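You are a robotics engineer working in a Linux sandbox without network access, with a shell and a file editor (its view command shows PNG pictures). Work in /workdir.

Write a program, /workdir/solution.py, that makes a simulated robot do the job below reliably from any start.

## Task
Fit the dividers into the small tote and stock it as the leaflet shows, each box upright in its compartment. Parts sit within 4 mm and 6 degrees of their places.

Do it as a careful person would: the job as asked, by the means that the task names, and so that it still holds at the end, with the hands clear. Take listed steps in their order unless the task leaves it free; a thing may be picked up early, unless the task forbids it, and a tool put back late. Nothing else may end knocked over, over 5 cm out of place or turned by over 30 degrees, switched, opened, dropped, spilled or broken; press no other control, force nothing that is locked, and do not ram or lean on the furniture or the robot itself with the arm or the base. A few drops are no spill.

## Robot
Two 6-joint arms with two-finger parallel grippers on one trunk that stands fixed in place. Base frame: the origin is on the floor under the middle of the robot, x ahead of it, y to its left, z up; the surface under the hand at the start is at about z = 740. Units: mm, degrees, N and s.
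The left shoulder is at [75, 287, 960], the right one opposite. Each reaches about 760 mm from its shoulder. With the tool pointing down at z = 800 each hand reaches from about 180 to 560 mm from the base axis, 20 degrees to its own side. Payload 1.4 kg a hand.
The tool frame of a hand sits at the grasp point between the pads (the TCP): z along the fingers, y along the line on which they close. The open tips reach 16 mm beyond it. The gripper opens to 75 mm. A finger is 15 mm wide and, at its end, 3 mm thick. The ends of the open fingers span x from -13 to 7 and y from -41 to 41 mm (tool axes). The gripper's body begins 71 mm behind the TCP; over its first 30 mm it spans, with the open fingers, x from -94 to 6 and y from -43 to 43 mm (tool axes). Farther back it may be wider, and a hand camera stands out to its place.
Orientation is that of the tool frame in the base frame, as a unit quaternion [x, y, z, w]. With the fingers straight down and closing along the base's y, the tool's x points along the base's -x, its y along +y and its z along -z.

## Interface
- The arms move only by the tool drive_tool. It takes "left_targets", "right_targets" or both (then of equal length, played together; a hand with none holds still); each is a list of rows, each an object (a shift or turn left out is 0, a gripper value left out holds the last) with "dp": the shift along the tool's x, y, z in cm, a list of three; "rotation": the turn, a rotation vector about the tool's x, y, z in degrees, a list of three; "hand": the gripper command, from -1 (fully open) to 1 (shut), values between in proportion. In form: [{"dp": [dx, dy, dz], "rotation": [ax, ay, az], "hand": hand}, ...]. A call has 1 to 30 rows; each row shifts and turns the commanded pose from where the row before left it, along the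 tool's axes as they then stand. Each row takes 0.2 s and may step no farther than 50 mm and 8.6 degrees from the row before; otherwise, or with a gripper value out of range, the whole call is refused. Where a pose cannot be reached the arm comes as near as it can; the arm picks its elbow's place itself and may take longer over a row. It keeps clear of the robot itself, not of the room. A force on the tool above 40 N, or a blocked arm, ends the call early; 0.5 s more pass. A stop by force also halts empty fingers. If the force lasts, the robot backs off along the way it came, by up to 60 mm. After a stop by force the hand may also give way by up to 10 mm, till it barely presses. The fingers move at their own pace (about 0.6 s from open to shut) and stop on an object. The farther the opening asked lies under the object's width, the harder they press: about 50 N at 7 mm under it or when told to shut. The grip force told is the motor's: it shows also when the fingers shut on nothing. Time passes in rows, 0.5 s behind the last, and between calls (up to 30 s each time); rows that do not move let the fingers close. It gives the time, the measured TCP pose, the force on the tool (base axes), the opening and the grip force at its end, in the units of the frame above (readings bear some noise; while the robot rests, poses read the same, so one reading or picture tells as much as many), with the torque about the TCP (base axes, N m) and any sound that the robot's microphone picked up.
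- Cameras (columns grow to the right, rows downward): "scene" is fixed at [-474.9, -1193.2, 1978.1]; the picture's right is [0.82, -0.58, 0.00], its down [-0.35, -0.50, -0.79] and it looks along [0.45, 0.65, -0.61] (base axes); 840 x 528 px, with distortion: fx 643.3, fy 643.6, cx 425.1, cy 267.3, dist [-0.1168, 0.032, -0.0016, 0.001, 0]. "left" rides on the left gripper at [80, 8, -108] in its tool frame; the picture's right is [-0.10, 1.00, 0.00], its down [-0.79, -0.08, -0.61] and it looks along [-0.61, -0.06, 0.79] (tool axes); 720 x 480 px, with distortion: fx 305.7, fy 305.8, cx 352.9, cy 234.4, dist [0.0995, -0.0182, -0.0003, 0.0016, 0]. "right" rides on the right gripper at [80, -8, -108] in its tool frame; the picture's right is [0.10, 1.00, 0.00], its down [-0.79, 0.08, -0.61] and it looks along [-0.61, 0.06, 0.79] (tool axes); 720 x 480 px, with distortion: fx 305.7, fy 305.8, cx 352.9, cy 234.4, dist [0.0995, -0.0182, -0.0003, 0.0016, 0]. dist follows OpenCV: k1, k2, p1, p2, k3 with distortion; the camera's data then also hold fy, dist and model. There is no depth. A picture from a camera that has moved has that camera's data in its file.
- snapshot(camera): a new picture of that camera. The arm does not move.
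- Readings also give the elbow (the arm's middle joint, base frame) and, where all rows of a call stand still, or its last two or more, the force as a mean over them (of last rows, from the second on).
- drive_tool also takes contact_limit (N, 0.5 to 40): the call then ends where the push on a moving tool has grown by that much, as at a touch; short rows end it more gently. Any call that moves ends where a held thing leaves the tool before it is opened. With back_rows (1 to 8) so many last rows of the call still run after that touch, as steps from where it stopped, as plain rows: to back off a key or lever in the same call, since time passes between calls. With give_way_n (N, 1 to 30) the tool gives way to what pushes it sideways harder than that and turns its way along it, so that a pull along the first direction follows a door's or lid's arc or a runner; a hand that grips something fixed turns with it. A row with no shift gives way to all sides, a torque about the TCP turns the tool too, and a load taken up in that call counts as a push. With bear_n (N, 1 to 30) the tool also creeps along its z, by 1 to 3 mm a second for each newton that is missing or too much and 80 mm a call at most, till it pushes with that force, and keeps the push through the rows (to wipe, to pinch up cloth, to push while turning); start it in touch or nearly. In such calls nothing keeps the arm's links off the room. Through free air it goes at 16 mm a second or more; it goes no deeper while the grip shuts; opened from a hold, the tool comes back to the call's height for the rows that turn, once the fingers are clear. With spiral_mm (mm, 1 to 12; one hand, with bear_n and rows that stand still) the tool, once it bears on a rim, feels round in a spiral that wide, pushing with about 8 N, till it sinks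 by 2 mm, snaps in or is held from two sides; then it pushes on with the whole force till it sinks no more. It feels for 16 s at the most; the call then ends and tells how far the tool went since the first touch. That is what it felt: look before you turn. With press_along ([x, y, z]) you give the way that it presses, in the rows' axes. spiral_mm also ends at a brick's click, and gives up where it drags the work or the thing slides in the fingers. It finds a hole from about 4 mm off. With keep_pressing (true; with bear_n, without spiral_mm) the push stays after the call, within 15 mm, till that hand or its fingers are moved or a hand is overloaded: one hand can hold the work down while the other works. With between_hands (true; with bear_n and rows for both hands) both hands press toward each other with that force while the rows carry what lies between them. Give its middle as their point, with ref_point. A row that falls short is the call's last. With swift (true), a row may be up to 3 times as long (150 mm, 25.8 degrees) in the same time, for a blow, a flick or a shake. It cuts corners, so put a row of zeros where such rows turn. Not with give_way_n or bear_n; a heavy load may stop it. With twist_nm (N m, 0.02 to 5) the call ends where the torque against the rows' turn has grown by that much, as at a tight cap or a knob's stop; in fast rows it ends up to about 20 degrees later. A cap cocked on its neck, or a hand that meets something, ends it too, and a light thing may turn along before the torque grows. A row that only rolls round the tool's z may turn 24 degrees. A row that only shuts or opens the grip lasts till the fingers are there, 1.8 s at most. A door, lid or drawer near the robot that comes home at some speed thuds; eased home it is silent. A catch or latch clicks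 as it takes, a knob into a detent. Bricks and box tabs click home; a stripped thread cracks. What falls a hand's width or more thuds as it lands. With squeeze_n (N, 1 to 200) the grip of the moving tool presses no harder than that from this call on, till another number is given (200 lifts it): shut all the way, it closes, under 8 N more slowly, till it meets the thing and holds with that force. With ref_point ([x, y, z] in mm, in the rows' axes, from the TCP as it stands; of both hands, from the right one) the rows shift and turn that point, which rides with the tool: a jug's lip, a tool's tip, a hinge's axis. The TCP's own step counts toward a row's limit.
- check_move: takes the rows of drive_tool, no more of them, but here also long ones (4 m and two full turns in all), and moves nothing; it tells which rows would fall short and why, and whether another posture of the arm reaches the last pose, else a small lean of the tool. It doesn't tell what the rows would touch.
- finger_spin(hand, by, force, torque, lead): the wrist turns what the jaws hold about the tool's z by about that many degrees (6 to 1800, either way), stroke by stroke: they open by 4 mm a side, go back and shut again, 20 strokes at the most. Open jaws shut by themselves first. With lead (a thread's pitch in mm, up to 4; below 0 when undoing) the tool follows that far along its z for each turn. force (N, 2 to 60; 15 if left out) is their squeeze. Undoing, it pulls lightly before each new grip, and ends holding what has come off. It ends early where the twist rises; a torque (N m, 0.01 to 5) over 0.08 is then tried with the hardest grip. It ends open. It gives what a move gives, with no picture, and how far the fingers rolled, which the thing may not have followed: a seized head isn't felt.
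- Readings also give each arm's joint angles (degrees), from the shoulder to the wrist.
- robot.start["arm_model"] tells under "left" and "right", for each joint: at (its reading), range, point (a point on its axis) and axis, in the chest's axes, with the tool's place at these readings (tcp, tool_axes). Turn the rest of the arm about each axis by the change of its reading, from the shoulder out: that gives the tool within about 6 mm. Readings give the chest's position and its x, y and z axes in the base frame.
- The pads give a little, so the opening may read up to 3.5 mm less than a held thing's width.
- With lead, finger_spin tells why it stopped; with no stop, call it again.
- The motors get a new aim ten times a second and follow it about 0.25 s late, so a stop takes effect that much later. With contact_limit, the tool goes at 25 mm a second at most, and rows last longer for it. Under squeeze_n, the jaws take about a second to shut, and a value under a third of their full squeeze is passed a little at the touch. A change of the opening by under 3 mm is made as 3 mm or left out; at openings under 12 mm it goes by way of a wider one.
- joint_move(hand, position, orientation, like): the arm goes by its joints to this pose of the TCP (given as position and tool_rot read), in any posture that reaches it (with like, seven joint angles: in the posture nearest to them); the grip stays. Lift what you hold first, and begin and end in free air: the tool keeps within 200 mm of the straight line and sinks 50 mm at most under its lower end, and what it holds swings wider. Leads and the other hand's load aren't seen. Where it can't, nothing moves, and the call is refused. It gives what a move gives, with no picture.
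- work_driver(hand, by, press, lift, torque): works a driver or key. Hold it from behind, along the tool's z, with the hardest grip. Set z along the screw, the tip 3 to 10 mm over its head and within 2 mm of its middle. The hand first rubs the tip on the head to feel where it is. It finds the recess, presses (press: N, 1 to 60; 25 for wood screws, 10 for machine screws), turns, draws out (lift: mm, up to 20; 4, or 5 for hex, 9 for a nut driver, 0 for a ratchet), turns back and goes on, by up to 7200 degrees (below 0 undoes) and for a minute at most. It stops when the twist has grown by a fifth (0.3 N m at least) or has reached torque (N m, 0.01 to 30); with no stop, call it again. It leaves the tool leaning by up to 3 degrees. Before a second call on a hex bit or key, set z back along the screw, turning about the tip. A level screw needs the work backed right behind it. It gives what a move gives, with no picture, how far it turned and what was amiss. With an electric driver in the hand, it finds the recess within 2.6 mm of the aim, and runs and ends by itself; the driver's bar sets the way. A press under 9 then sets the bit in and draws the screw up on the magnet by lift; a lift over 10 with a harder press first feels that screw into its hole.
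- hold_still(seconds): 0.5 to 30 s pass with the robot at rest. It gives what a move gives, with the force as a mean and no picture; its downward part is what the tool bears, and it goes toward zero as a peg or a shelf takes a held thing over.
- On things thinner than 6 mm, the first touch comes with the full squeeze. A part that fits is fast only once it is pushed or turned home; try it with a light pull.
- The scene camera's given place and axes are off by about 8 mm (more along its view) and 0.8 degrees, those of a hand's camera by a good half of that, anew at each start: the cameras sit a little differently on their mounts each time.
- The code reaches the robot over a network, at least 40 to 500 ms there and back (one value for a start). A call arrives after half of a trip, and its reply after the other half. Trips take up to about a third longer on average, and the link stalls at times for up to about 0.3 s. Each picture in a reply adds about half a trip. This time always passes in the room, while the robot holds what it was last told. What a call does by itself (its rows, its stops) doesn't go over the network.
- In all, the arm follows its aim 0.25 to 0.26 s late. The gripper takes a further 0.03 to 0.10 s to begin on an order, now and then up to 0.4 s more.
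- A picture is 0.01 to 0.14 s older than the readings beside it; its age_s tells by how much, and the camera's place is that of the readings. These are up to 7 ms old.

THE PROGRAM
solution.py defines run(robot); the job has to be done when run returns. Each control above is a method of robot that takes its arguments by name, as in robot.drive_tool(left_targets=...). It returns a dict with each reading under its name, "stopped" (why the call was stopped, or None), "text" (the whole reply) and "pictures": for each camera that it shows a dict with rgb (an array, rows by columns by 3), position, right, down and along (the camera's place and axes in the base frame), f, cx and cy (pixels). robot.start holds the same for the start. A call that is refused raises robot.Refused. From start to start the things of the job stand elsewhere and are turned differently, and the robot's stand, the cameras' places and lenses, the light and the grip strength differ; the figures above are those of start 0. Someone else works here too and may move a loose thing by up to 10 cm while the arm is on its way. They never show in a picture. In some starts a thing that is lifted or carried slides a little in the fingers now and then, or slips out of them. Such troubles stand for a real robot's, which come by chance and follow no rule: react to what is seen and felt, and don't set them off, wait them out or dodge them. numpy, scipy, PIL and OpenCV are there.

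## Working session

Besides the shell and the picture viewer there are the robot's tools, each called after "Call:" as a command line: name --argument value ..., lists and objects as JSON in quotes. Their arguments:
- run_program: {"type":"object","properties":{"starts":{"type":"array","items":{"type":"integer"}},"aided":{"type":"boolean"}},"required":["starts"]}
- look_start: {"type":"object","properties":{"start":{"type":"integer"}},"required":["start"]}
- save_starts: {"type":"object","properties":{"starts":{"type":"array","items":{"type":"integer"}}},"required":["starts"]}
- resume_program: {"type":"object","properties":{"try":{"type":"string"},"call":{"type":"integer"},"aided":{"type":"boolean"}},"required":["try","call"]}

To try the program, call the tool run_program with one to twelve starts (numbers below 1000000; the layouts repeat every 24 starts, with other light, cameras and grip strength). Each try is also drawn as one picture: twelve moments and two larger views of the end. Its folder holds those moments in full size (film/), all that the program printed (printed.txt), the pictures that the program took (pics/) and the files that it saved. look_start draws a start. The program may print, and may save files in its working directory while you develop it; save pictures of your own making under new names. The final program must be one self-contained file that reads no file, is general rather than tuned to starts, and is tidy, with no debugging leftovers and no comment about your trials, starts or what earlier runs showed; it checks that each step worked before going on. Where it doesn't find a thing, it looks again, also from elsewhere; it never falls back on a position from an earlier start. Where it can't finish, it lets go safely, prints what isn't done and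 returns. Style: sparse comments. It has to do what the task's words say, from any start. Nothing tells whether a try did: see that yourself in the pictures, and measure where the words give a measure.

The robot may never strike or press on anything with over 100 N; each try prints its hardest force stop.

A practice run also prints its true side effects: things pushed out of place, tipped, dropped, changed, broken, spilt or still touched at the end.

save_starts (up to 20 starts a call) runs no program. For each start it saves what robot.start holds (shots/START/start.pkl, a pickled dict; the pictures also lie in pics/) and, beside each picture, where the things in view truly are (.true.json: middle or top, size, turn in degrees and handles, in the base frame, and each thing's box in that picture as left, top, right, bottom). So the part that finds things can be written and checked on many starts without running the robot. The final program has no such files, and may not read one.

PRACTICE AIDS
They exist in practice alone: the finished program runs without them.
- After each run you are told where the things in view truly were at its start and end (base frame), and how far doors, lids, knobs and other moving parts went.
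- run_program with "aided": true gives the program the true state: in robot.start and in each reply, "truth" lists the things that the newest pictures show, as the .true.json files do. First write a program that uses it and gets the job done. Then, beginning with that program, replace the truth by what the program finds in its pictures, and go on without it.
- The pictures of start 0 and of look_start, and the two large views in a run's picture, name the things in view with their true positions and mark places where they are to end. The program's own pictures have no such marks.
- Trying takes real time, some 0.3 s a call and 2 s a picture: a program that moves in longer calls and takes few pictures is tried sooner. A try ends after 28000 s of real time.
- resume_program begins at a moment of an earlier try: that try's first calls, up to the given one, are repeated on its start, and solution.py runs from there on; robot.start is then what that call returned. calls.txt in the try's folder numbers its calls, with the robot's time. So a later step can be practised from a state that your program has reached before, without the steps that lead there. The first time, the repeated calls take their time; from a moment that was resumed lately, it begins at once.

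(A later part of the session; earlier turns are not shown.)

View /workdir/tmp/a.png

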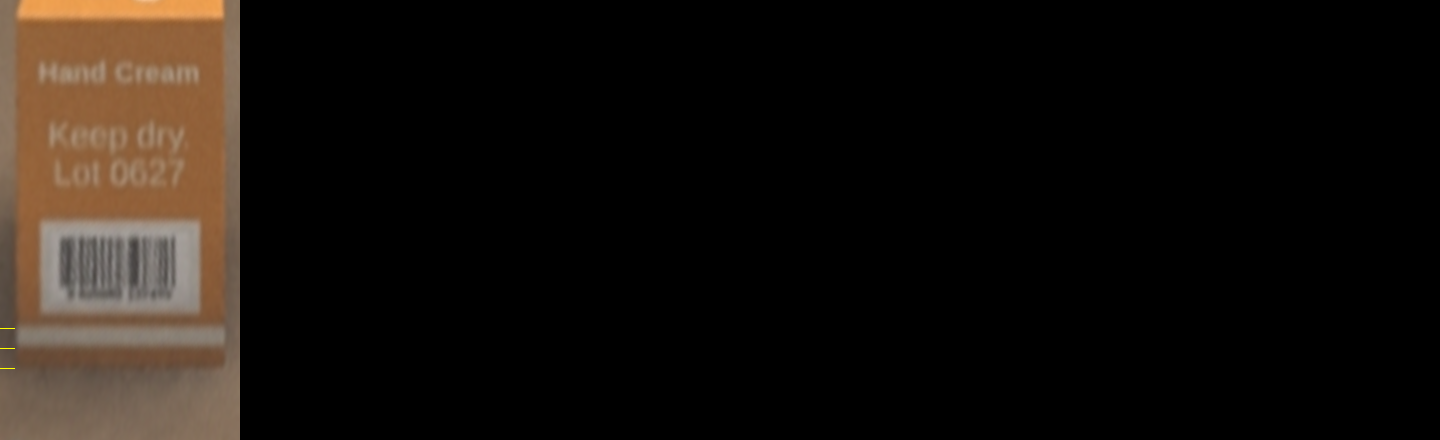

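```bash
cd /workdir && wc -l mod/*.py && cat build.sh && cat tmp/r1.txt; ls tmp/*.pkl | head -50; cat mod/a_geom.py mod/b_kin.py mod/c_shapes.py
```

```text
   85 mod/a_geom.py
   79 mod/b_kin.py
  104 mod/c_shapes.py
  130 mod/d_view.py
  185 mod/e_model.py
  330 mod/f_world.py
  156 mod/g_arm.py
  114 mod/h_job.py
  197 mod/i_plan.py
  390 mod/j_do.py
   93 mod/z_debug.py
 1863 total
#!/bin/bash
cd /workdir; cat mod/[a-y]_*.py $1 mod/z_debug.py > solution.py; python -c "import ast;ast.parse(open('solution.py').read())"; wc -l solution.py
the short divider is not where it was
the pink box is not where it was
the blue box is not where it was
the blue box is not where it was
done at 266
tmp/L_013_start22.pkl
tmp/fing.pkl
tmp/fing2.pkl
tmp/fit_006_start12.pkl
tmp/fit_006_start5.pkl
tmp/fit_006_start7.pkl
tmp/rim.pkl
tmp/st_013_start22_143.pkl
tmp/st_013_start22_158.pkl
tmp/st_013_start22_233.pkl
tmp/st_013_start22_271.pkl
tmp/st_013_start22_272.pkl
tmp/st_013_start22_345.pkl
tmp/st_013_start22_371.pkl
tmp/st_013_start22_372.pkl
tmp/st_013_start22_394.pkl
tmp/st_013_start22_395.pkl
tmp/st_013_start22_396.pkl
tmp/st_013_start22_400.pkl
tmp/st_013_start22_402.pkl
tmp/st_013_start22_403.pkl
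tmp/st_013_start22_408.pkl
tmp/st_013_start22_422.pkl
tmp/st_013_start22_428.pkl
tmp/st_013_start22_92.pkl
tmp/st_014_start0_16.pkl
tmp/st_014_start0_17.pkl
tmp/st_014_start0_18.pkl
tmp/st_014_start0_50.pkl
tmp/st_014_start0_51.pkl
tmp/st_014_start0_52.pkl
tmp/st_014_start0_53.pkl
tmp/st_014_start22_160.pkl
tmp/st_014_start22_184.pkl
tmp/st_014_start22_186.pkl
tmp/st_014_start22_238.pkl
tmp/st_014_start22_253.pkl
tmp/st_014_start22_269.pkl
tmp/st_014_start22_270.pkl
tmp/st_014_start22_280.pkl
tmp/st_014_start22_281.pkl
tmp/st_015_start11_217.pkl
tmp/st_015_start11_218.pkl
tmp/st_015_start11_219.pkl
tmp/st_015_start11_220.pkl
tmp/st_015_start11_221.pkl
tmp/st_015_start11_222.pkl
tmp/st_015_start11_254.pkl
tmp/st_015_start11_255.pkl
tmp/st_015_start11_256.pkl
"""Fits the dividers into the small tote and stocks it as the leaflet shows.

Units are mm and degrees. Poses are 4x4 matrices; a twist is (shift, rotation vector).
One Kalman filter holds the errors of both arms and the poses of all things; each
picture of a hand camera corrects it by fitting the things' edges.
"""
import collections
import copy
import itertools

import cv2
import numpy as np
from scipy.spatial.transform import Rotation

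RNG = np.random.default_rng(0)
X, Y, Z = np.eye(3)


# ---------------------------------------------------------------- geometry

def norm(v):
    return np.linalg.norm(v, axis=-1)


def skew(v):
    return np.cross(np.eye(3), np.asarray(v, float)[..., None, :])


def pose(position=(0, 0, 0), rotation=np.eye(3)):
    T = np.zeros(np.broadcast_shapes(np.shape(position)[:-1], np.shape(rotation)[:-2]) + (4, 4))
    T[..., :3, :3], T[..., :3, 3], T[..., 3, 3] = rotation, position, 1
    return T


def shift(x=0, y=0, z=0):
    return pose(np.stack(np.broadcast_arrays(x, y, z), -1))


def turn(axis, angle):
    a, K = np.radians(angle)[..., None, None], skew(axis)
    return pose(rotation=np.eye(3) + np.sin(a) * K + (1 - np.cos(a)) * K @ K)


def from_twist(v):
    v = np.asarray(v, float)
    return pose(v[..., :3], Rotation.from_rotvec(v[..., 3:], degrees=True).as_matrix())


def to_twist(T):
    return np.concatenate([T[..., :3, 3], Rotation.from_matrix(T[..., :3, :3]).as_rotvec(degrees=True)], -1)


def inverse(T):
    R = np.swapaxes(T[..., :3, :3], -1, -2)
    return pose(-(R @ T[..., :3, 3:])[..., 0], R)


def apply(T, points):
    return points @ np.swapaxes(T[..., :3, :3], -1, -2) + T[..., None, :3, 3]


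def adjoint(T):
    R = T[:3, :3]
    return np.block([[R, np.radians(skew(T[:3, 3]) @ R)], [np.zeros((3, 3)), R]])


def heading(T):
    return np.degrees(np.arctan2(T[..., 1, 0], T[..., 0, 0]))


def wrap(angle, period):
    return (angle + period / 2) % period - period / 2


def grid(*axes):
    return np.array(list(itertools.product(*axes)), float)


def spread(a, b, step):
    """Points along the line from a to b, clear of its ends."""
    a, b = np.asarray(a, float), np.asarray(b, float)
    n = max(1, round(norm(b - a) / step))
    return a + (np.arange(n)[:, None] + 0.5) / n * (b - a)


# ---------------------------------------------------------------- the arms' build

LOW = np.array([-148, -88, 22, -88, 2, -118.0])
HIGH = np.array([173, 118, 175, 88, 178, 118.0])
TCP = shift(44, 0, 166.3)
FRICTION = np.array([0.3, 0.7, 0.45, 0.3, 0.32, 0.36])
AXES = np.array([Z, Y, Y, Y, X, Z])
MASSES = [(1.3, (0, 0, 132)), (1.0, (-30, 0, 122)), (0.45, (0, 0, 37)), (0.35, (0, 0, 0)), (0.7, (8, 0, 70))]


def joint_axes(sign):
    return AXES * np.array([sign, 1, 1, 1, sign, sign])[:, None]


def link_frames(sign, q):
    """The frames behind each joint; sign is 1 for the right arm and -1 for the left."""
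    steps = [(60, -300 * sign, 960), (20, 0, 0), (0, 0, 264), (-60, 0, 245), (0, 0, 74), (0, 0, 0)]
    q = q - np.array([0, 0, 0, 0, 90, 0])
    T, frames = np.eye(4), []
    for j, axis in enumerate(joint_axes(sign)):
        T = T @ pose(steps[j]) @ turn(axis, q[..., j])
        frames.append(T)
    return np.stack(frames, -3)


def with_tool(frames):
    return np.concatenate([frames, frames[..., 5:, :, :] @ TCP], -3)


def forward(sign, q):
    return link_frames(sign, q)[..., 5, :, :] @ TCP


def solve_joints(sign, T):
    """Joint angles for a tool pose, elbow up; NaN out of reach."""
    wrist = (T @ inverse(TCP))[..., :3, 3] - [60, -300 * sign, 960]
    swing = np.degrees(np.arctan2(wrist[..., 1], wrist[..., 0]))
    M = turn(Z, -swing) @ T
    lean = np.arctan2(M[..., 0, 2], M[..., 2, 2]) % (2 * np.pi)
    out = norm(wrist[..., :2]) - 20 - 74 * np.sin(lean)
    up = wrist[..., 2] - 74 * np.cos(lean)
    upper, fore = 264, np.hypot(60, 245)
    cos = (out ** 2 + up ** 2 - upper ** 2 - fore ** 2) / (2 * upper * fore)
    bend = np.arccos(np.where(abs(cos) < 1, cos, np.nan))
    shoulder = np.arctan2(out, up) - np.arctan2(fore * np.sin(bend), upper + fore * np.cos(bend))
    elbow = bend + np.arctan2(60, 245)
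    return np.degrees(np.stack([
        sign * np.radians(swing), shoulder, elbow, lean - shoulder - elbow,
        np.pi / 2 - sign * np.arcsin(np.clip(M[..., 1, 2], -1, 1)),
        sign * np.arctan2(M[..., 1, 0], M[..., 1, 1])], -1))


def joint_margin(q):
    """Degrees to the nearest joint limit, or half the mm of reach that are left."""
    slack = 516 * (1 - np.cos(np.radians(q[..., 2] - 13.8) / 2)) - 1.3
    return np.nan_to_num(np.minimum(np.minimum(q - LOW, HIGH - q).min(-1), slack / 2), nan=-99)


def joint_twists(sign, frames):
    """The twist of the tool for one degree of each joint, as columns."""
    axes = (frames[:, :3, :3] @ joint_axes(sign)[..., None])[..., 0]
    return np.hstack([np.radians(np.cross(frames[:, :3, 3], axes)), axes]).T


def gravity_torques(sign, q):
    frames = link_frames(sign, q)
    axes = (frames[..., :3, :3] @ joint_axes(sign)[..., None])[..., 0]
    torques = np.zeros(np.shape(q))
    for link, (mass, middle) in enumerate(MASSES, 1):
        levers = apply(frames[..., link, :, :], np.array([middle])) - frames[..., :link + 1, :3, 3]
        torques[..., :link + 1] += (np.cross(levers, -9.81e-3 * mass * Z) * axes[..., :link + 1, :]).sum(-1)
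    return torques


def pointing(yaw, pitch):
    """Tool orientation: straight down, then tipped by pitch toward yaw."""
    return turn(Z, yaw) @ turn(Y, 180 - np.asarray(pitch, float))


# ---------------------------------------------------------------- shapes

TABLE = 740
WORK_AREA = np.array([[110, -780], [920, 700]])


class Shape:
    """Solids that block and hide, edge points to fit, and skin points whose tint tells the kind."""

    def __init__(self, size, tint, edges, skin, solids=None, step=5):
        self.half = np.array(size, float) / 2
        self.tint = tint
        self.solids = solids or [(np.eye(4), self.half)]
        rows = [(p, (b - a) / norm(b - a), n, m) for a, b, n, m in edges for p in spread(a, b, step)]
        self.edges = np.array(rows)  # point, direction and the normals of the two faces
        self.skin, self.skin_normals = np.array(skin, float).reshape(-1, 2, 3).transpose(1, 0, 2)

    def squeezed(self, opening):
        """A box in the fingers: narrower, and without the bottom edges, which a printed stripe mimics."""
        shape = copy.copy(self)
        shape.edges = self.edges[self.edges[:, 0, 2] > 0.5 - self.half[2]]
        shape.edges[:, 0, 1] *= max(opening + 0.3, 50.3) / (2 * self.half[1])
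        return shape


CORNERS = grid((-1, 1), (-1, 1), (-1, 1))


def block_edges(size):
    half = np.array(size) / 2
    return [((s * u + t * v - w) * half, (s * u + t * v + w) * half, s * u, t * v)
            for u, v, w in ((X, Y, Z), (Y, Z, X), (Z, X, Y)) for s in (-1, 1) for t in (-1, 1)]


def outline(T, width, depth):
    ring = apply(T, np.array([[-1, -1, 0], [1, -1, 0], [1, 1, 0], [-1, 1, 0]]) * [width / 2, depth / 2, 0])
    return [(ring[k - 1], ring[k], T[:3, 2], T[:3, 2]) for k in range(4)]


def box_shape(tint, height):
    size = np.array([52, 52, height])
    skin = [((s * w + a * u + b * v) * size / 2, s * w)
            for u, v, w in ((X, Y, Z), (Y, Z, X), (Z, X, Y)) for s in (-1, 1)
            for a, b in grid(*[np.linspace(-0.8, 0.8, 4)] * 2)]
    return Shape(size, tint, block_edges(size), skin)


def divider_shape(tint, length):
    size = (length, 3, 60)
    return Shape(size, tint, block_edges(size),
                 [(p, Z) for p in spread((-length / 2, 0, 30), (length / 2, 0, 30), 7)])


def tote_shape():
    walls = [(shift(x=s * 101), np.array([4, 155, 35])) for s in (-1, 1)]
    walls += [(shift(y=s * 151), np.array([105, 4, 35])) for s in (-1, 1)]
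    walls += [(shift(x, y, -3), np.array([7, 4, 32])) for x, y in grid((-32.8, 32.8), (-143, 143))]
    rim = outline(shift(z=34.4), 210, 310) + outline(shift(z=34.4), 194, 294)
    skin = [((x, y, 35), Z) for x, y in grid(np.linspace(-85, 85, 5), np.linspace(-135, 135, 7))]
    return Shape((210, 310, 70), "grey", rim, skin, walls)


def leaflet_shape():
    face = shift(z=-128) @ turn(Y, -60) @ shift(x=154.5)
    prop = shift(x=190, z=-128) @ turn(Y, -120) @ shift(x=95)
    skin = [(p, face[:3, 2]) for p in apply(face, grid(np.linspace(-140, 140, 7), np.linspace(-200, 200, 9), [0]))]
    solids = [(face @ shift(z=-2), np.array([150.5, 211, 2])), (prop, np.array([95, 211, 2]))]
    return Shape((300, 422, 256), "white", outline(face, 301, 422), skin, solids)


def fingers_shape():
    """The outline of the open fingers as the hand's camera sees it."""
    line = np.array([(-31.3, 37.5, -19), (-18.9, 37.5, 0), (-6.1, 37.5, 14.8), (5.25, 37.5, 14.8),
                     (5.25, 40.2, 14.8), (6.65, 44.2, -13.9), (7.7, 56.2, -45)])
    edges = [(a * mirror, b * mirror, X, X) for mirror in ((1, 1, 1), (1, -1, 1)) for a, b in zip(line, line[1:])]
    return Shape((1, 1, 1), None, edges, [], step=2)


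DIVIDERS = ("long", "short")
BOXES = {"blue": 96, "pink": 94, "red": 92, "orange": 88, "purple": 86, "green": 84}
SHAPES = {colour: box_shape("rose" if colour in ("pink", "red") else colour, height)
          for colour, height in BOXES.items()}
SHAPES.update({"tote": tote_shape(), "leaflet": leaflet_shape(), "fingers": fingers_shape(),
               "long": divider_shape("yellow", 292), "short": divider_shape("streak", 192)})

# The leaflet's plan in the tote's frame (x away from the robot, y to its left), in its order of steps.
FLOOR = -31
ROWS = [(65.7, ("blue", "blue", "pink", "red")),
        (0, ("orange", "purple", None, "red")),
        (-65.7, ("orange", "purple", "green", "green"))]
STEPS = [[("long", shift(x, 0, FLOOR + 30) @ turn(Z, 90)) for x in (32.8, -32.8)],
         [("short", shift(0, y, FLOOR + 30)) for y in (-74.25, 0, 74.25)]]
STEPS += [[(colour, shift(x, y, FLOOR + BOXES[colour] / 2))
           for colour, y in zip(colours, (111.4, 37.1, -37.1, -111.4)) if colour] for x, colours in ROWS]


def finger_points(opening, side):
    """Points on the skin of one finger, in the tool frame."""
    levels = [(15, -7, 3), (8, -13, 4), (0, -19, 5), (-7, -24, 6), (-14, -29, 7), (-26, -40, 12),
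              (-38, -58, 17), (-52, -94, 24), (-64, -94, 26)]
    return np.array([(x, side * (opening / 2 + y), z) for z, far, thick in levels
                     for x in np.linspace(7, far, 2 + (7 - far) // 14) for y in (0, thick)])
```

```bash
cd /workdir && cat mod/d_view.py mod/e_model.py
```

```text
# ---------------------------------------------------------------- pictures

TABLE_TINT = np.array([128, 108, 90], np.float32)
TINTS = {"blue": (130, 155, 0.15), "purple": (50, 95, 0.13), "rose": (-14, 22, 0.2), "orange": (-66, -40, 0.42),
         "yellow": (-102, -68, 0.16), "green": (-152, -108, 0.15)}


class Lens:
    def __init__(self, picture):
        self.focal = np.array([picture["f"], picture.get("fy", picture["f"])])
        self.centre = np.array([picture["cx"] - 0.25, picture["cy"] - 0.4])
        self.dist = np.array(picture.get("dist", np.zeros(5)), float)
        self.size = np.array(picture["rgb"].shape[1::-1])

    def pixels(self, points):
        z = np.maximum(points[..., 2], 1.0)
        x, y = points[..., 0] / z, points[..., 1] / z
        r = np.minimum(x * x + y * y, 2.4)
        k1, k2, p1, p2 = self.dist[:4]
        gain = 1 + k1 * r + k2 * r * r + 2 * p1 * y + 2 * p2 * x
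        return np.stack([x * gain + p2 * r, y * gain + p1 * r], -1) * self.focal + self.centre

    def rays(self, pixels):
        K = np.array([[self.focal[0], 0, self.centre[0]], [0, self.focal[1], self.centre[1]], [0, 0, 1]])
        flat = cv2.undistortPoints(pixels.astype(float)[:, None], K, self.dist)[:, 0]
        return np.column_stack([flat, np.ones(len(flat))])

    def cover(self, parts, grow, rim=0):
        """The part of the picture that these convex point sets take up, and a rim around the picture."""
        mask = np.zeros(self.size[::-1], np.uint8)
        mask[[0, -1]] = mask[:, [0, -1]] = rim > 0
        for part in parts:
            part = part[part[:, 2] > 0.2 * norm(part)]
            if len(part) > 2:
                cv2.fillConvexPoly(mask, cv2.convexHull(self.pixels(part).round().astype(np.int32)), 1)
        return cv2.dilate(mask, np.ones((2 * grow + 1,) * 2, np.uint8)) > 0

    def locate(self, points, covered, uv=None):
        """Whole pixels (rows, columns) of points in the camera's frame, and which of them are in clear view."""
        uv = self.pixels(points) if uv is None else uv
        inside = (points[..., 2] > 20) & ((uv > 3) & (uv < self.size - 4)).all(-1)
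        u, v = np.moveaxis(np.where(inside[..., None], uv + 0.5, 0).astype(int), -1, 0)
        return (v, u), inside & ~covered[v, u]


def hidden(eye, points, solids):
    """Which points lie behind one of the solids."""
    behind = np.zeros(np.broadcast_shapes(np.shape(eye)[:-1] + (1,), points.shape[:-1]), bool)
    for T, half in solids:
        back = inverse(T)
        start = apply(back, eye[..., None, :])
        way = apply(back, points) - start + 1e-9
        a, b = (0.4 - half - start) / way, (half - 0.4 - start) / way
        enter, leave = np.minimum(a, b).max(-1), np.maximum(a, b).min(-1)
        behind |= (enter < leave) & (enter < 1) & (leave > 0)
    return behind


class View:
    """One picture, white-balanced on the table top, with its edges and tints."""

    def __init__(self, rgb, lens, covered, table_tint):
        self.lens, self.covered = lens, covered
        self.rgb = (rgb + 1.0).astype(np.float32) * (TABLE_TINT / table_tint).astype(np.float32)
        soft = cv2.GaussianBlur(self.rgb, (0, 0), 1.0)
        self.redness, blueness = np.log(soft[..., 0] / soft[..., 1]), np.log(soft[..., 2] / soft[..., 1])
        hue, chroma = np.degrees(np.arctan2(blueness, self.redness)), np.hypot(self.redness, blueness)
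        self.tints = {name: (hue > a) & (hue < b) & (chroma > least) for name, (a, b, least) in TINTS.items()}
        light = self.rgb.min(2)
        ridge = cv2.morphologyEx(light, cv2.MORPH_TOPHAT, np.ones((13, 13), np.uint8))
        streak = (ridge > 22) & (light > 125) & (chroma < 0.13)
        self.tints.update(grey=(chroma < 0.11) & (light > 55), white=(chroma < 0.16) & (light > 105),
                          streak=cv2.dilate(streak.astype(np.uint8), np.ones((3, 3), np.uint8)) > 0)
        dx, dy = (cv2.Sobel(soft, -1, *order) for order in ((1, 0), (0, 1)))
        edges = cv2.Canny(dx.astype(np.int16), dy.astype(np.int16), 20, 40, L2gradient=True) > 0
        across = np.degrees(np.arctan2(2 * (dx * dy).sum(2), (dx * dx - dy * dy).sum(2))) / 2
        self.distance = np.array([
            cv2.distanceTransform((~edges | (abs(wrap(across - k * 22.5, 180)) > 18)).astype(np.uint8), cv2.DIST_L2, 3)
            for k in range(8)])

    def edge_score(self, poses, edges, tolerance):
        """How well the edge points lie on like edges of the picture, for each pose in the camera's frame."""
        points, eye = edges[:, 0], inverse(poses)[:, :3, 3]
        facing = np.any([eye @ n.T > (points * n).sum(1) for n in (edges[:, 2], edges[:, 3])], 0)
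        seen = apply(poses, points)
        uv = self.lens.pixels(seen)
        (v, u), clear = self.lens.locate(seen, self.covered, uv)
        along = self.lens.pixels(apply(poses, points + edges[:, 1])) - uv
        sector = np.round(np.arctan2(along[..., 0], -along[..., 1]) * 8 / np.pi).astype(int) % 8
        return ((0.6 - np.minimum(self.distance[sector, v, u] / tolerance, 1)) * (clear & facing)).sum(-1)

    def skin(self, poses, shape):
        """For each pose: which skin points are in view, and which show the shape's tint."""
        facing = ((inverse(poses)[..., None, :3, 3] - shape.skin) * shape.skin_normals).sum(-1) > 10
        at, clear = self.lens.locate(apply(poses, shape.skin), self.covered)
        return clear & facing, self.tints[shape.tint][at]

    def edge_offsets(self, T, edges, reach):
        """Pixels from each edge point to the picture's edge beside it, and their rates by the twist of T."""
        points, directions = edges[:, 0], edges[:, 1]
        seen = apply(T, points)
        uv = self.lens.pixels(seen)
        rates = np.stack([self.lens.pixels(seen + 0.01 * axis) - uv for axis in T[:3, :3].T], -1) / 0.01
        along = (rates @ directions[..., None])[..., 0]
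        along /= norm(along)[:, None] + 1e-9
        across = along[:, ::-1] * [1, -1]
        steps = np.arange(-reach - 1, reach + 1.01, 0.5)
        profile = 0
        for k in (-1.5, 0, 1.5):
            xy = (uv[:, None] + steps[:, None] * across[:, None] + k * along[:, None]).astype(np.float32)
            profile += cv2.remap(self.rgb, xy, None, cv2.INTER_CUBIC, borderMode=cv2.BORDER_REPLICATE) / 3
        slope = norm(profile[:, 2:] - profile[:, :-2])
        before, here, after = slope[:, :-2], slope[:, 1:-1], slope[:, 2:]
        peak = (here > before) & (here >= after) & (here > 7)
        offsets = np.where(peak, steps[2:-2] + 0.25 * (before - after) / np.minimum(before - 2 * here + after, -1e-6), 99)
        best = np.argmax(peak * np.sqrt(here) / (1 + (3 * offsets / reach) ** 2), 1)
        rates = (across[:, None] @ rates)[:, 0]
        return offsets[np.arange(len(best)), best], np.hstack([rates, np.radians(np.cross(points, rates))])


def climb(score, guesses, sigma, tolerance, count):
    """Narrows a crowd of guesses down to the best, with an ever tighter tolerance in pixels."""
    for _ in range(5):
        best = guesses[np.argsort(-score(guesses, max(tolerance, 3)))[:count // 25]]
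        guesses = best[RNG.integers(len(best), size=count)] + RNG.normal(size=(count, len(sigma))) * sigma
        guesses[:len(best)] = best
        sigma, tolerance = sigma * 0.55, tolerance * 0.7
    return guesses[np.argmax(score(guesses, 3))]


# ---------------------------------------------------------------- what is known of the arms and the things

ON_TABLE = (1, 1, 0, 0, 0, 1)
DRIFT = 0.15
PLAY = np.array([0.12, 0.04, 0.04, 0.05, 0.05, 0.05])


class Filter:
    """A Kalman filter over slots of six numbers each."""

    def __init__(self, slots):
        self.x, self.P = np.zeros(6 * slots), np.zeros((6 * slots, 6 * slots))
        self.unused = [slice(6 * k, 6 * k + 6) for k in range(slots)]

    def take(self, sigma):
        slot = self.unused.pop()
        self.reset(slot, sigma)
        return slot

    def copy(self):
        return self.x.copy(), self.P.copy()

    def restore(self, copy):
        self.x[:], self.P[:] = copy

    def scale(self, slot, factor):
        self.x[slot] *= factor
        self.P[slot] *= factor
        self.P[:, slot] *= factor

    def loosen(self, slot, sigma):
        self.P[slot, slot] += np.diag(np.ones(6) * np.square(sigma))

    def reset(self, slot, sigma):
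        self.scale(slot, 0)
        self.loosen(slot, sigma)


class Body:
    """A frame of uncertain pose, on the table or riding on a parent."""

    def __init__(self, state, parent, anchor, sigma):
        self.state, self.parent, self.anchor, self.slot = state, parent, anchor, state.take(sigma)

    def local(self):
        return self.anchor @ from_twist(self.state.x[self.slot])

    def pose(self):
        return self.parent.pose() @ self.local() if self.parent else self.local()

    def jacobian(self):
        J = self.parent.jacobian() if self.parent else np.zeros((6, len(self.state.x)))
        J[:, self.slot] += adjoint(self.pose())
        return J

    def attach(self, parent, anchor, sigma):
        self.parent, self.anchor = parent, anchor
        self.state.reset(self.slot, sigma)

    def loosen(self, sigma):
        self.state.loosen(self.slot, sigma)


class Thing(Body):
    def __init__(self, state, kind, parent, anchor, sigma):
        super().__init__(state, parent, anchor, sigma)
        self.kind, self.shape = kind, SHAPES[kind]
        self.misses = 0
        self.name = kind + (" box" if kind in BOXES else " divider")

    @property
    def held(self):
        return isinstance(self.parent, Limb)

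    @property
    def seated(self):
        return self.kind in DIVIDERS and isinstance(self.parent, Thing)

    def freedom(self):
        """How far it may have shifted unseen, the likeliest case first."""
        if self.held:
            return [(8, 0.3, 6, 0.3, 10, 0.3)]
        if self.seated:
            return [(0.7, 0.5, 1.5, 0.6, 0.4, 0.15)]
        if self.kind == "tote":
            return [(5, 5, 0, 0, 0, 3), (45, 45, 0, 0, 0, 10)]
        return [(20 if self.kind in DIVIDERS else 5, 5, 0, 0, 0, 4), (14, 12, 0, 0, 0, 8)]

    def solids(self, T=None):
        T = self.pose() if T is None else T
        return [(T @ local, half) for local, half in self.shape.solids]


def ball_row(link, a, b, radius):
    count = 1 + int(np.ceil(norm(np.subtract(b, a)) / radius))
    return [(link, *p, radius) for p in np.linspace(a, b, count)]


class Limb:
    """An arm's true pose as a function of its joint readings, and its camera."""

    def __init__(self, state, side, start):
        self.state, self.side, self.sign = state, side, 1 if side == "right" else -1
        self.offsets, self.drift, self.flex = (state.take(s) for s in ((1.5, 2, 2, 3, 3, 3), DRIFT, 0.3))
        self.stand = Body(state, None, shift(60, -300 * self.sign, 960), (6, 6, 5, 0.8, 1.2, 1.2))
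        self.q = self.joints_read(start)
        self.opening = start[side + "_opening"]
        picture = start["pictures"][side]
        self.lens = Lens(picture)
        self.camera = Body(state, self, inverse(forward(self.sign, self.q)) @ self.camera_read(picture),
                           (6, 6, 8, 0.7, 0.7, 0.7))
        self.fingers, self.finger_fits = Thing(state, "fingers", self, np.eye(4), (0.4, 0.3, 0.4, 0.2, 0.2, 0.2)), 0
        self.table_tints = []
        self.held = None
        lens_y = -8 * self.sign
        rows = ball_row(1, (0, 0, 0), (0, 0, 264), 48) + ball_row(2, (-30, 0, 30), (-60, 0, 245), 44)
        rows += ball_row(3, (0, 0, 20), (0, 0, 74), 36) + ball_row(3, (-70, 0, 74), (0, 0, 74), 36)
        rows += ball_row(6, (-44, 0, -160), (-44, 0, -100), 32)
        for x in (-80, -55, -30, -6):
            rows += ball_row(6, (x, -34, -79), (x, 34, -79), 17)
        rows += ball_row(6, (0, lens_y, -122), (66, lens_y, -122), 8) + [(6, 88, lens_y, -121, 21)]
        self.links, self.balls = np.array(rows)[:, 0].astype(int), np.array(rows)[:, 1:]

    def joints_read(self, reply):
        """The joint readings, refined by the finer reading of the tool's pose."""
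        q = np.delete(reply[self.side + "_joint angles"], 2)
        tool = pose(reply[self.side + "_position"], Rotation.from_quat(reply[self.side + "_tool_rot"]).as_matrix())
        T = forward(self.sign, q)
        J = adjoint(inverse(T)) @ joint_twists(self.sign, link_frames(self.sign, q))
        weights = np.repeat([0.1, 0.06], 3) ** -2.0
        return q + np.linalg.solve(J.T * weights @ J + np.eye(6) / 0.05 ** 2,
                                   J.T * weights @ to_twist(inverse(T) @ tool))

    @staticmethod
    def camera_read(picture):
        axes = np.column_stack([picture["right"], picture["down"], picture["along"]])
        return pose(picture["position"], Rotation.from_matrix(axes).as_matrix())

    def moved_to(self, q):
        change = abs(q - self.q)
        kept = np.exp(-norm(change) / 40)
        self.state.scale(self.drift, kept)
        self.state.loosen(self.drift, np.hypot(DRIFT * np.sqrt(1 - kept ** 2), PLAY * np.minimum(change / 0.3, 1)))
        self.q = q

    def errors(self, q):
        x = self.state.x
        return x[self.offsets] + x[self.drift] + x[self.flex] * gravity_torques(self.sign, q)

    def footing(self):
        return self.stand.pose() @ inverse(self.stand.anchor)

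    def frames(self, q):
        """The true frames of the links and, last, of the tool."""
        return with_tool(self.footing() @ link_frames(self.sign, q + self.errors(q)))

    def pose(self, q=None):
        return self.frames(self.q if q is None else q)[..., 6, :, :]

    def jacobian(self):
        J = self.stand.jacobian()
        J[:, self.offsets] = J[:, self.drift] = joint_twists(self.sign, self.frames(self.q)[:6])
        J[:, self.flex] = J[:, self.offsets] * gravity_torques(self.sign, self.q)
        return J

    def joints_for(self, T):
        """The readings at which the tool truly has this pose; NaN out of reach."""
        true = solve_joints(self.sign, inverse(self.footing()) @ T)
        return true - self.errors(true - self.state.x[self.offsets])

    def ball_centres(self, frames):
        return apply(frames[..., self.links, :, :], self.balls[:, None, :3])[..., 0, :]

    def outline(self, camera):
        """Convex point sets that make up the arm, for masking it in a picture of that camera."""
        frames = inverse(camera.pose()) @ self.frames(self.q)
        parts = [apply(frames[6], finger_points(self.opening, side)) for side in (-1, 1)]
        parts.append(apply(frames[6], grid(np.linspace(-94, 10, 4), np.linspace(-48, 48, 5), (-64, -90))))
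        shell = grid(*[(-1, 0, 1)] * 3)
        shell /= np.maximum(norm(shell), 1)[:, None]
        return parts + [centre + radius * shell
                        for link, centre, radius in zip(self.links, self.ball_centres(frames), self.balls[:, 3])
                        if camera is not self.camera or link < 3]
```

```bash
cd /workdir && cat mod/f_world.py
```

```text
# ---------------------------------------------------------------- seeing

COUNTS = {"tote": 1, "leaflet": 1, "long": 2, "short": 3,
          "blue": 2, "pink": 1, "red": 2, "orange": 2, "purple": 2, "green": 2}


def moved_edges(T, edges):
    return np.concatenate([apply(T, edges[:, :1]), edges[:, 1:] @ T[:3, :3].T], 1)


def thinned(rows, count):
    return rows[np.linspace(0, len(rows) - 1, min(count, len(rows))).astype(int)]


def gap(points, solids, most=100):
    """The distance from each point to the nearest of the solids, up to most."""
    flat = points.reshape(-1, 3)
    nearest, low, high = np.full(len(flat), float(most)), flat.min(0), flat.max(0)
    for T, half in solids:
        middle, extent = T[:3, 3], abs(T[:3, :3]) @ half + most
        if (low < middle + extent).all() and (high > middle - extent).all():
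            near = np.flatnonzero(flat[:, 2] < middle[2] + extent[2])
            beyond = abs((flat[near] - middle) @ T[:3, :3]) - half
            nearest[near] = np.minimum(nearest[near], norm(np.maximum(beyond, 0)) + np.minimum(beyond.max(-1), 0))
    return nearest.reshape(points.shape[:-1])


class World:
    def __init__(self, state, arms):
        self.state, self.arms, self.things = state, arms, []
        self.notes = []
        self.leads, self.stands = [], {}

    def of_kind(self, kind):
        return [thing for thing in self.things if thing.kind == kind]

    def forget(self, thing):
        self.things.remove(thing)
        self.state.reset(thing.slot, 0)
        self.state.unused.append(thing.slot)

    def lose(self, thing):
        """Forgets a thing, but keeps its last place as a lead for the search."""
        if thing in self.things:
            self.leads.append((thing.kind, thing.pose()))
            self.forget(thing)

    def solids(self, but=()):
        return [solid for thing in self.things if thing not in but for solid in thing.solids()]

    def see(self, arm, picture):
        """Corrects the arm and the things by one picture, and returns the things that it confirms."""
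        arm.moved_to(solve_joints(arm.sign, arm.camera_read(picture) @ inverse(arm.camera.anchor)))
        view = self.develop(arm, picture)
        if arm.finger_fits < 3 and arm.opening > 74:
            view.covered = np.zeros_like(view.covered)
            arm.finger_fits += self.track(arm, view, [arm.fingers], 0.75).get(arm.fingers, 0) > 0.75
            view.covered = self.covered(arm)
        self.view = view
        for thing in self.things:
            if not thing.held and not thing.seated:
                thing.loosen(np.array([0.08, 0.08, 0, 0, 0, 3 / thing.shape.half.max()]))
        before = self.state.copy()
        for _ in range(3):
            shares = self.track(arm, view, self.things)
            if len(shares) < 3 or np.mean([share > 0.6 for share in shares.values()]) >= 0.4:
                break
            self.state.restore(before)
        else:
            if self.uncertainty(arm) > 4:
                return {}
        for thing in sorted(shares, key=lambda thing: thing.kind != "tote"):
            shares[thing] = self.review(arm, view, thing)
        self.discover(arm, view, shares)
        for thing, share in shares.items():
            if share > 0.6:
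                thing.misses = 0
            elif share < 0.35 and thing in self.things and self.absent(arm, view, thing):
                thing.misses += 1
                if thing.misses > 1:
                    self.notes.append(("forget", thing.kind, thing.pose()[:3, 3].round(), share, *self.tinted(arm, view, thing)))
                    self.lose(thing)
        return {thing: share for thing, share in shares.items() if thing in self.things}

    def absent(self, arm, view, thing):
        """Whether a thing that ought to be in plain view is not there."""
        if thing.held or thing.seated or thing.kind in ("tote", "leaflet"):
            return False
        count, tint = self.tinted(arm, view, thing)
        return count >= 14 and tint < 0.25 and self.agreement(arm, view, thing)[2] >= 30

    def uncertainty(self, arm):
        """By how many mm the camera may miss the best known thing."""
        rates = [self.relative(arm, thing)[1][:3] for thing in self.things if not thing.parent]
        return min([np.sqrt(np.trace(J @ self.state.P @ J.T)) for J in rates], default=99)

    def agreement(self, arm, view, thing):
        """The share of a thing's edge points that agree with the picture: in all, and for the worst direction."""
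        edges = self.in_sight(arm, view, [thing]).get(thing)
        if edges is None:
            return 0, 0, 0
        agree = abs(view.edge_offsets(self.relative(arm, thing)[0], edges, 2)[0]) < 0.9
        axis = abs(edges[:, 1]).argmax(1)
        return agree.mean(), min([agree[axis == k].mean() for k in range(3) if sum(axis == k) >= 8], default=1), len(edges)

    def review(self, arm, view, thing):
        """Fits a thing afresh if it seems to have shifted, and returns its agreement."""
        share, worst, count = self.agreement(arm, view, thing)
        if count < 30 or (share > 0.65 and worst > 0.35):
            return share
        before, anchor = self.state.copy(), thing.anchor
        for sigma in thing.freedom():
            thing.attach(thing.parent, anchor if thing.seated else thing.local(), sigma)
            self.track(arm, view, [thing, *(child for child in self.things if child.parent is thing)], 0.7)
            new_share, new_worst, new_count = self.agreement(arm, view, thing)
            better = new_share > 0.72 and new_worst > 0.55 and new_share + new_worst > share + worst + 0.3 and new_count > 0.7 * count
            self.notes.append(("review", thing.kind, round(share, 2), round(worst, 2), count, round(new_share, 2), round(new_worst, 2), self.state.x[thing.slot].round(1), better))
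            if better:
                return new_share
            thing.anchor = anchor
            self.state.restore(before)
        return share

    def covered(self, arm):
        return arm.lens.cover([part for limb in self.arms for part in limb.outline(arm.camera)], 5)

    def develop(self, arm, picture):
        covered = self.covered(arm)
        spots = apply(inverse(arm.camera.pose()), grid(range(200, 620, 6), range(-560, 560, 6), [TABLE]))
        at, clear = arm.lens.locate(spots, covered)
        colours = picture["rgb"][at][clear] + 1.0
        red, blue = np.log(colours[:, ::2] / colours[:, 1:2]).T
        colours = colours[(red > 0.04) & (red < 0.42) & (blue < -0.08) & (blue > -0.4) & (red - blue > 0.2)]
        if len(colours) > 300:
            arm.table_tints.append(np.median(colours, 0))
        return View(picture["rgb"], arm.lens, covered, np.median(arm.table_tints or [TABLE_TINT], 0))

    def in_sight(self, arm, view, things):
        """The edge points of each thing that nothing hides."""
        camera, solids, sights = arm.camera.pose(), self.solids(), {}
        for thing in things:
            points = apply(thing.pose(), thing.shape.edges[:, 0])
            seen = apply(inverse(camera), points)
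            clear = view.lens.locate(seen, view.covered)[1] & (norm(seen) < 800)
            if clear.any():
                clear[clear] = ~hidden(camera[:3, 3], points[clear], solids)
            if clear.sum() >= 12:
                sights[thing] = thing.shape.edges[clear]
        return sights

    @staticmethod
    def relative(arm, thing):
        """A thing's pose in the camera's frame, and the rates of its twist by the state."""
        T = thing.pose()
        return inverse(arm.camera.pose()) @ T, adjoint(inverse(T)) @ (thing.jacobian() - arm.camera.jacobian())

    def align(self, arm, view, sights):
        """Searches coarsely wherever the state is too uncertain for the fine fit to catch."""
        P = self.state.P.copy()
        relations = {thing: self.relative(arm, thing) for thing in sights}
        rates = {thing: view.edge_offsets(T, thinned(sights[thing], 20), 2)[1] @ J for thing, (T, J) in relations.items()}

        def blur(thing):
            return np.sqrt(np.mean(np.sum(rates[thing] @ P * rates[thing], 1)).clip(0))

        standing = [thing for thing in sights if not thing.held]
        for group in [standing] * (len(standing) > 1) + [[thing] for thing in sights]:
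            lead = min(group, key=blur)
            if blur(lead) < 1.3 or sum(len(sights[thing]) for thing in group) < 20:
                continue
            T, J = self.relative(arm, lead)
            S = J @ P @ J.T + 1e-4 * np.eye(6)
            root = np.linalg.cholesky(S)
            edges = thinned(np.concatenate([moved_edges(inverse(lead.pose()) @ thing.pose(), sights[thing])
                                            for thing in group]), 140)
            count = int(np.clip(150 * blur(lead), 400, 3000))
            best = climb(lambda v, tolerance: (view.edge_score(T @ from_twist(v @ root.T), edges, tolerance)
                                               - 0.1 * (v ** 2).sum(1)),
                         RNG.normal(size=(2 * count, 6)) * 1.3, np.full(6, 0.5), min(3 * blur(lead), 16), count)
            found, gain = T @ from_twist(root @ best), P @ J.T @ np.linalg.inv(S)
            for _ in range(2):
                self.state.x += gain @ to_twist(inverse(self.relative(arm, lead)[0]) @ found)
            P -= gain @ J @ P

    def track(self, arm, view, things, least=0.5, search=True):
        """An iterated Kalman update from those of the things whose edges agree with the picture."""
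        state, prior = self.state, self.state.x.copy()
        if search:
            self.align(arm, view, self.in_sight(arm, view, things))
        sights = self.in_sight(arm, view, things)
        agreement = {}
        for reach in (5, 4, 3, 3, 2, 2):
            rates, weights, pulls = [], [], []
            for thing, edges in sights.items():
                T, J = self.relative(arm, thing)
                offsets, slopes = view.edge_offsets(T, edges, reach)
                agreement[thing] = np.mean(abs(offsets) < 0.45 * reach)
                if agreement[thing] > (least if reach == 2 else 0.4):
                    trust = 100 / max(len(edges), 40) * min(1, 300 / norm(T[:3, 3])) ** 2
                    w = trust * (abs(offsets) < 50) / (1 + (3 * offsets / reach) ** 2) ** 2
                    rates.append(J)
                    weights.append(slopes.T * w @ slopes @ J)
                    pulls.append(slopes.T @ (w * offsets))
            if not rates:
                state.x[:] = prior
                return agreement
            J, HJ = np.vstack(rates), np.vstack(weights)
            gain = np.linalg.solve((np.eye(len(J)) + HJ @ state.P @ J.T).T, J @ state.P).T
            state.x[:] = prior + gain @ (np.concatenate(pulls) + HJ @ (state.x - prior))
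        state.P -= gain @ HJ @ state.P
        state.P[:] = (state.P + state.P.T) / 2
        return agreement

    def guess(self, arm, view, kind, taken):
        """The likeliest pose on the table of a thing of this kind among the pixels not yet explained."""
        shape, camera = SHAPES[kind], arm.camera.pose()
        level = TABLE + 6 * (kind in DIVIDERS) + shape.half[2]
        pixels = np.argwhere(view.tints[shape.tint] & ~taken & ~view.covered)[:, ::-1]
        if len(pixels) < 120:
            return None
        count = 3000
        rays = view.lens.rays(pixels[RNG.integers(len(pixels), size=count)]) @ camera[:3, :3].T
        skin = shape.skin[shape.skin_normals[:, 2] > 0.1]
        skin = skin[RNG.integers(len(skin), size=count)]
        yaws = RNG.uniform(-90, 90, count) * (0.4 if kind in ("tote", "leaflet") else 1)
        ranges = (level + skin[:, 2] - camera[2, 3]) / np.minimum(rays[:, 2], -1e-3)
        spots = (camera[:3, 3] + rays * ranges[:, None] - apply(turn(Z, yaws), skin[:, None])[:, 0])[:, :2]
        near = ((spots > WORK_AREA[0]) & (spots < WORK_AREA[1])).all(1) & (ranges * norm(rays) < 620)
        if near.mean() * len(pixels) < 80:
            return None
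        edges = thinned(shape.edges, 70)

        def poses(v):
            return shift(v[..., 0], v[..., 1], level) @ turn(Z, v[..., 2])

        def score(v, tolerance):
            T = inverse(camera) @ poses(v)
            shown, tinted = view.skin(T, shape)
            fresh = ~taken[view.lens.locate(apply(T, shape.skin), view.covered)[0]]
            return (view.edge_score(T, edges, tolerance)
                    + (shown * np.where(tinted & fresh, 0.5, -0.8)).sum(-1) * 40 / len(shape.skin))

        sigma = np.array([5, 5, 250 / shape.half.max()])
        best = climb(score, np.column_stack([spots, yaws])[near], sigma, 12, 500)
        return poses(best) if score(best[None], 3)[0] > 4 else None

    def tinted(self, arm, view, thing):
        """How many of a thing's skin points are in view, and the share of them that has its tint."""
        T, camera = thing.pose(), arm.camera.pose()
        shown, tinted = view.skin(inverse(camera) @ T, thing.shape)
        shown &= ~hidden(camera[:3, 3], apply(T, thing.shape.skin), self.solids(but=[thing]))
        return shown.sum(), tinted[shown].sum() / max(shown.sum(), 1)

    def discover(self, arm, view, shares):
        """Adds the things that the picture shows and that were not known there."""
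        def extent(things):
            return view.lens.cover([apply(inverse(arm.camera.pose()) @ T, half * CORNERS)
                                    for thing in things for T, half in thing.solids()], 4)

        taken = extent([thing for thing, share in shares.items() if share > 0.5])
        for kind in ("purple", "blue", "green", "orange", "red", "tote", "leaflet", "long", "short"):
            misses = 0
            while misses < 2 and self.state.unused and (kind in BOXES or COUNTS[kind] > sum(
                    shares.get(thing, 1) > 0.5 for thing in self.of_kind(kind))):
                T = self.guess(arm, view, kind, taken)
                if T is None:
                    break
                name = self.shade(arm, view, T) if kind == "red" else kind
                before = self.state.copy()
                thing = Thing(self.state, name, None, shift(z=SHAPES[name].half[2] - SHAPES[kind].half[2]) @ T,
                              (25, 25, 0.1, 0.05, 0.05, 10))
                rivals = [other for other in self.things if self.overlap(thing, other)]
                self.things = [other for other in self.things if other not in rivals] + [thing]
                self.track(arm, view, [thing], 0.7, search=False)
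                found = self.convincing(arm, view, thing) and all(
                    not other.seated and (other.kind == name or shares.get(other, 0) < 0.5) for other in rivals)
                taken |= extent([thing])
                self.things += rivals
                if found:
                    shares[self.adopt(thing, rivals)] = 1
                else:
                    self.state.restore(before)
                    self.forget(thing)
                    misses += 1

    def adopt(self, thing, rivals):
        """Lets a new find take the place of what was wrongly believed to be there."""
        if thing.kind in ("tote", "leaflet") and len(self.of_kind(thing.kind)) > 1:
            rivals = rivals + self.of_kind(thing.kind)[:1]
        for other in set(rivals):
            if other.kind == thing.kind:
                for child in self.things:
                    child.parent = thing if child.parent is other else child.parent
            self.forget(other)
        return thing

    @staticmethod
    def overlap(thing, other):
        if other.held:
            return False
        points = apply(thing.pose(), thing.shape.edges[:, 0] * 0.98)
        return (gap(points, other.solids()) < 0.5).mean() > 0.05 or norm(thing.pose()[:3, 3] - other.pose()[:3, 3]) < 20

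    def shade(self, arm, view, T):
        """Tells the red box from the pink one by its top."""
        top = grid(range(-22, 23, 3), range(-22, 23, 3), [BOXES["red"] / 2])
        at, clear = view.lens.locate(apply(inverse(arm.camera.pose()) @ T, top), view.covered)
        redness = np.percentile(view.redness[at][clear], 70) if clear.any() else 0
        self.notes.append(("shade", round(float(redness), 2)))
        return "red" if redness > 0.56 else "pink"

    def convincing(self, arm, view, thing):
        shape, camera = thing.shape, arm.camera.pose()
        share, worst, count = self.agreement(arm, view, thing)
        skin = apply(thing.pose(), shape.skin[shape.skin_normals[:, 2] > 0.1])
        shown = view.lens.locate(apply(inverse(camera), skin), view.covered)[1]
        shown &= ~hidden(camera[:3, 3], skin, self.solids(but=[thing]))
        least = {"tote": 0.4, "leaflet": 0.2, "long": 0.93, "short": 0.93}.get(thing.kind, 0.6)
        tint = self.tinted(arm, view, thing)[1]
        sigma = 99
        if share > 0.7 and worst > 0.5 and count >= 40 and tint > 0.5:
            offsets, slopes = view.edge_offsets(self.relative(arm, thing)[0], self.in_sight(arm, view, [thing])[thing], 2)
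            slopes = slopes[abs(offsets) < 0.9][:, [0, 1, 5]]
            sigma = np.sqrt(np.trace(np.linalg.inv(slopes.T @ slopes + 1e-3 * np.eye(3))[:2, :2]))
            self.leads.append((thing.kind, thing.pose()))
        ok = shown.mean() >= least and sigma < 1.5
        self.notes.append(("new", thing.kind, thing.pose()[:2, 3].round(), *np.round([share, worst, count, shown.mean(), tint, sigma], 2), ok))
        return ok
```

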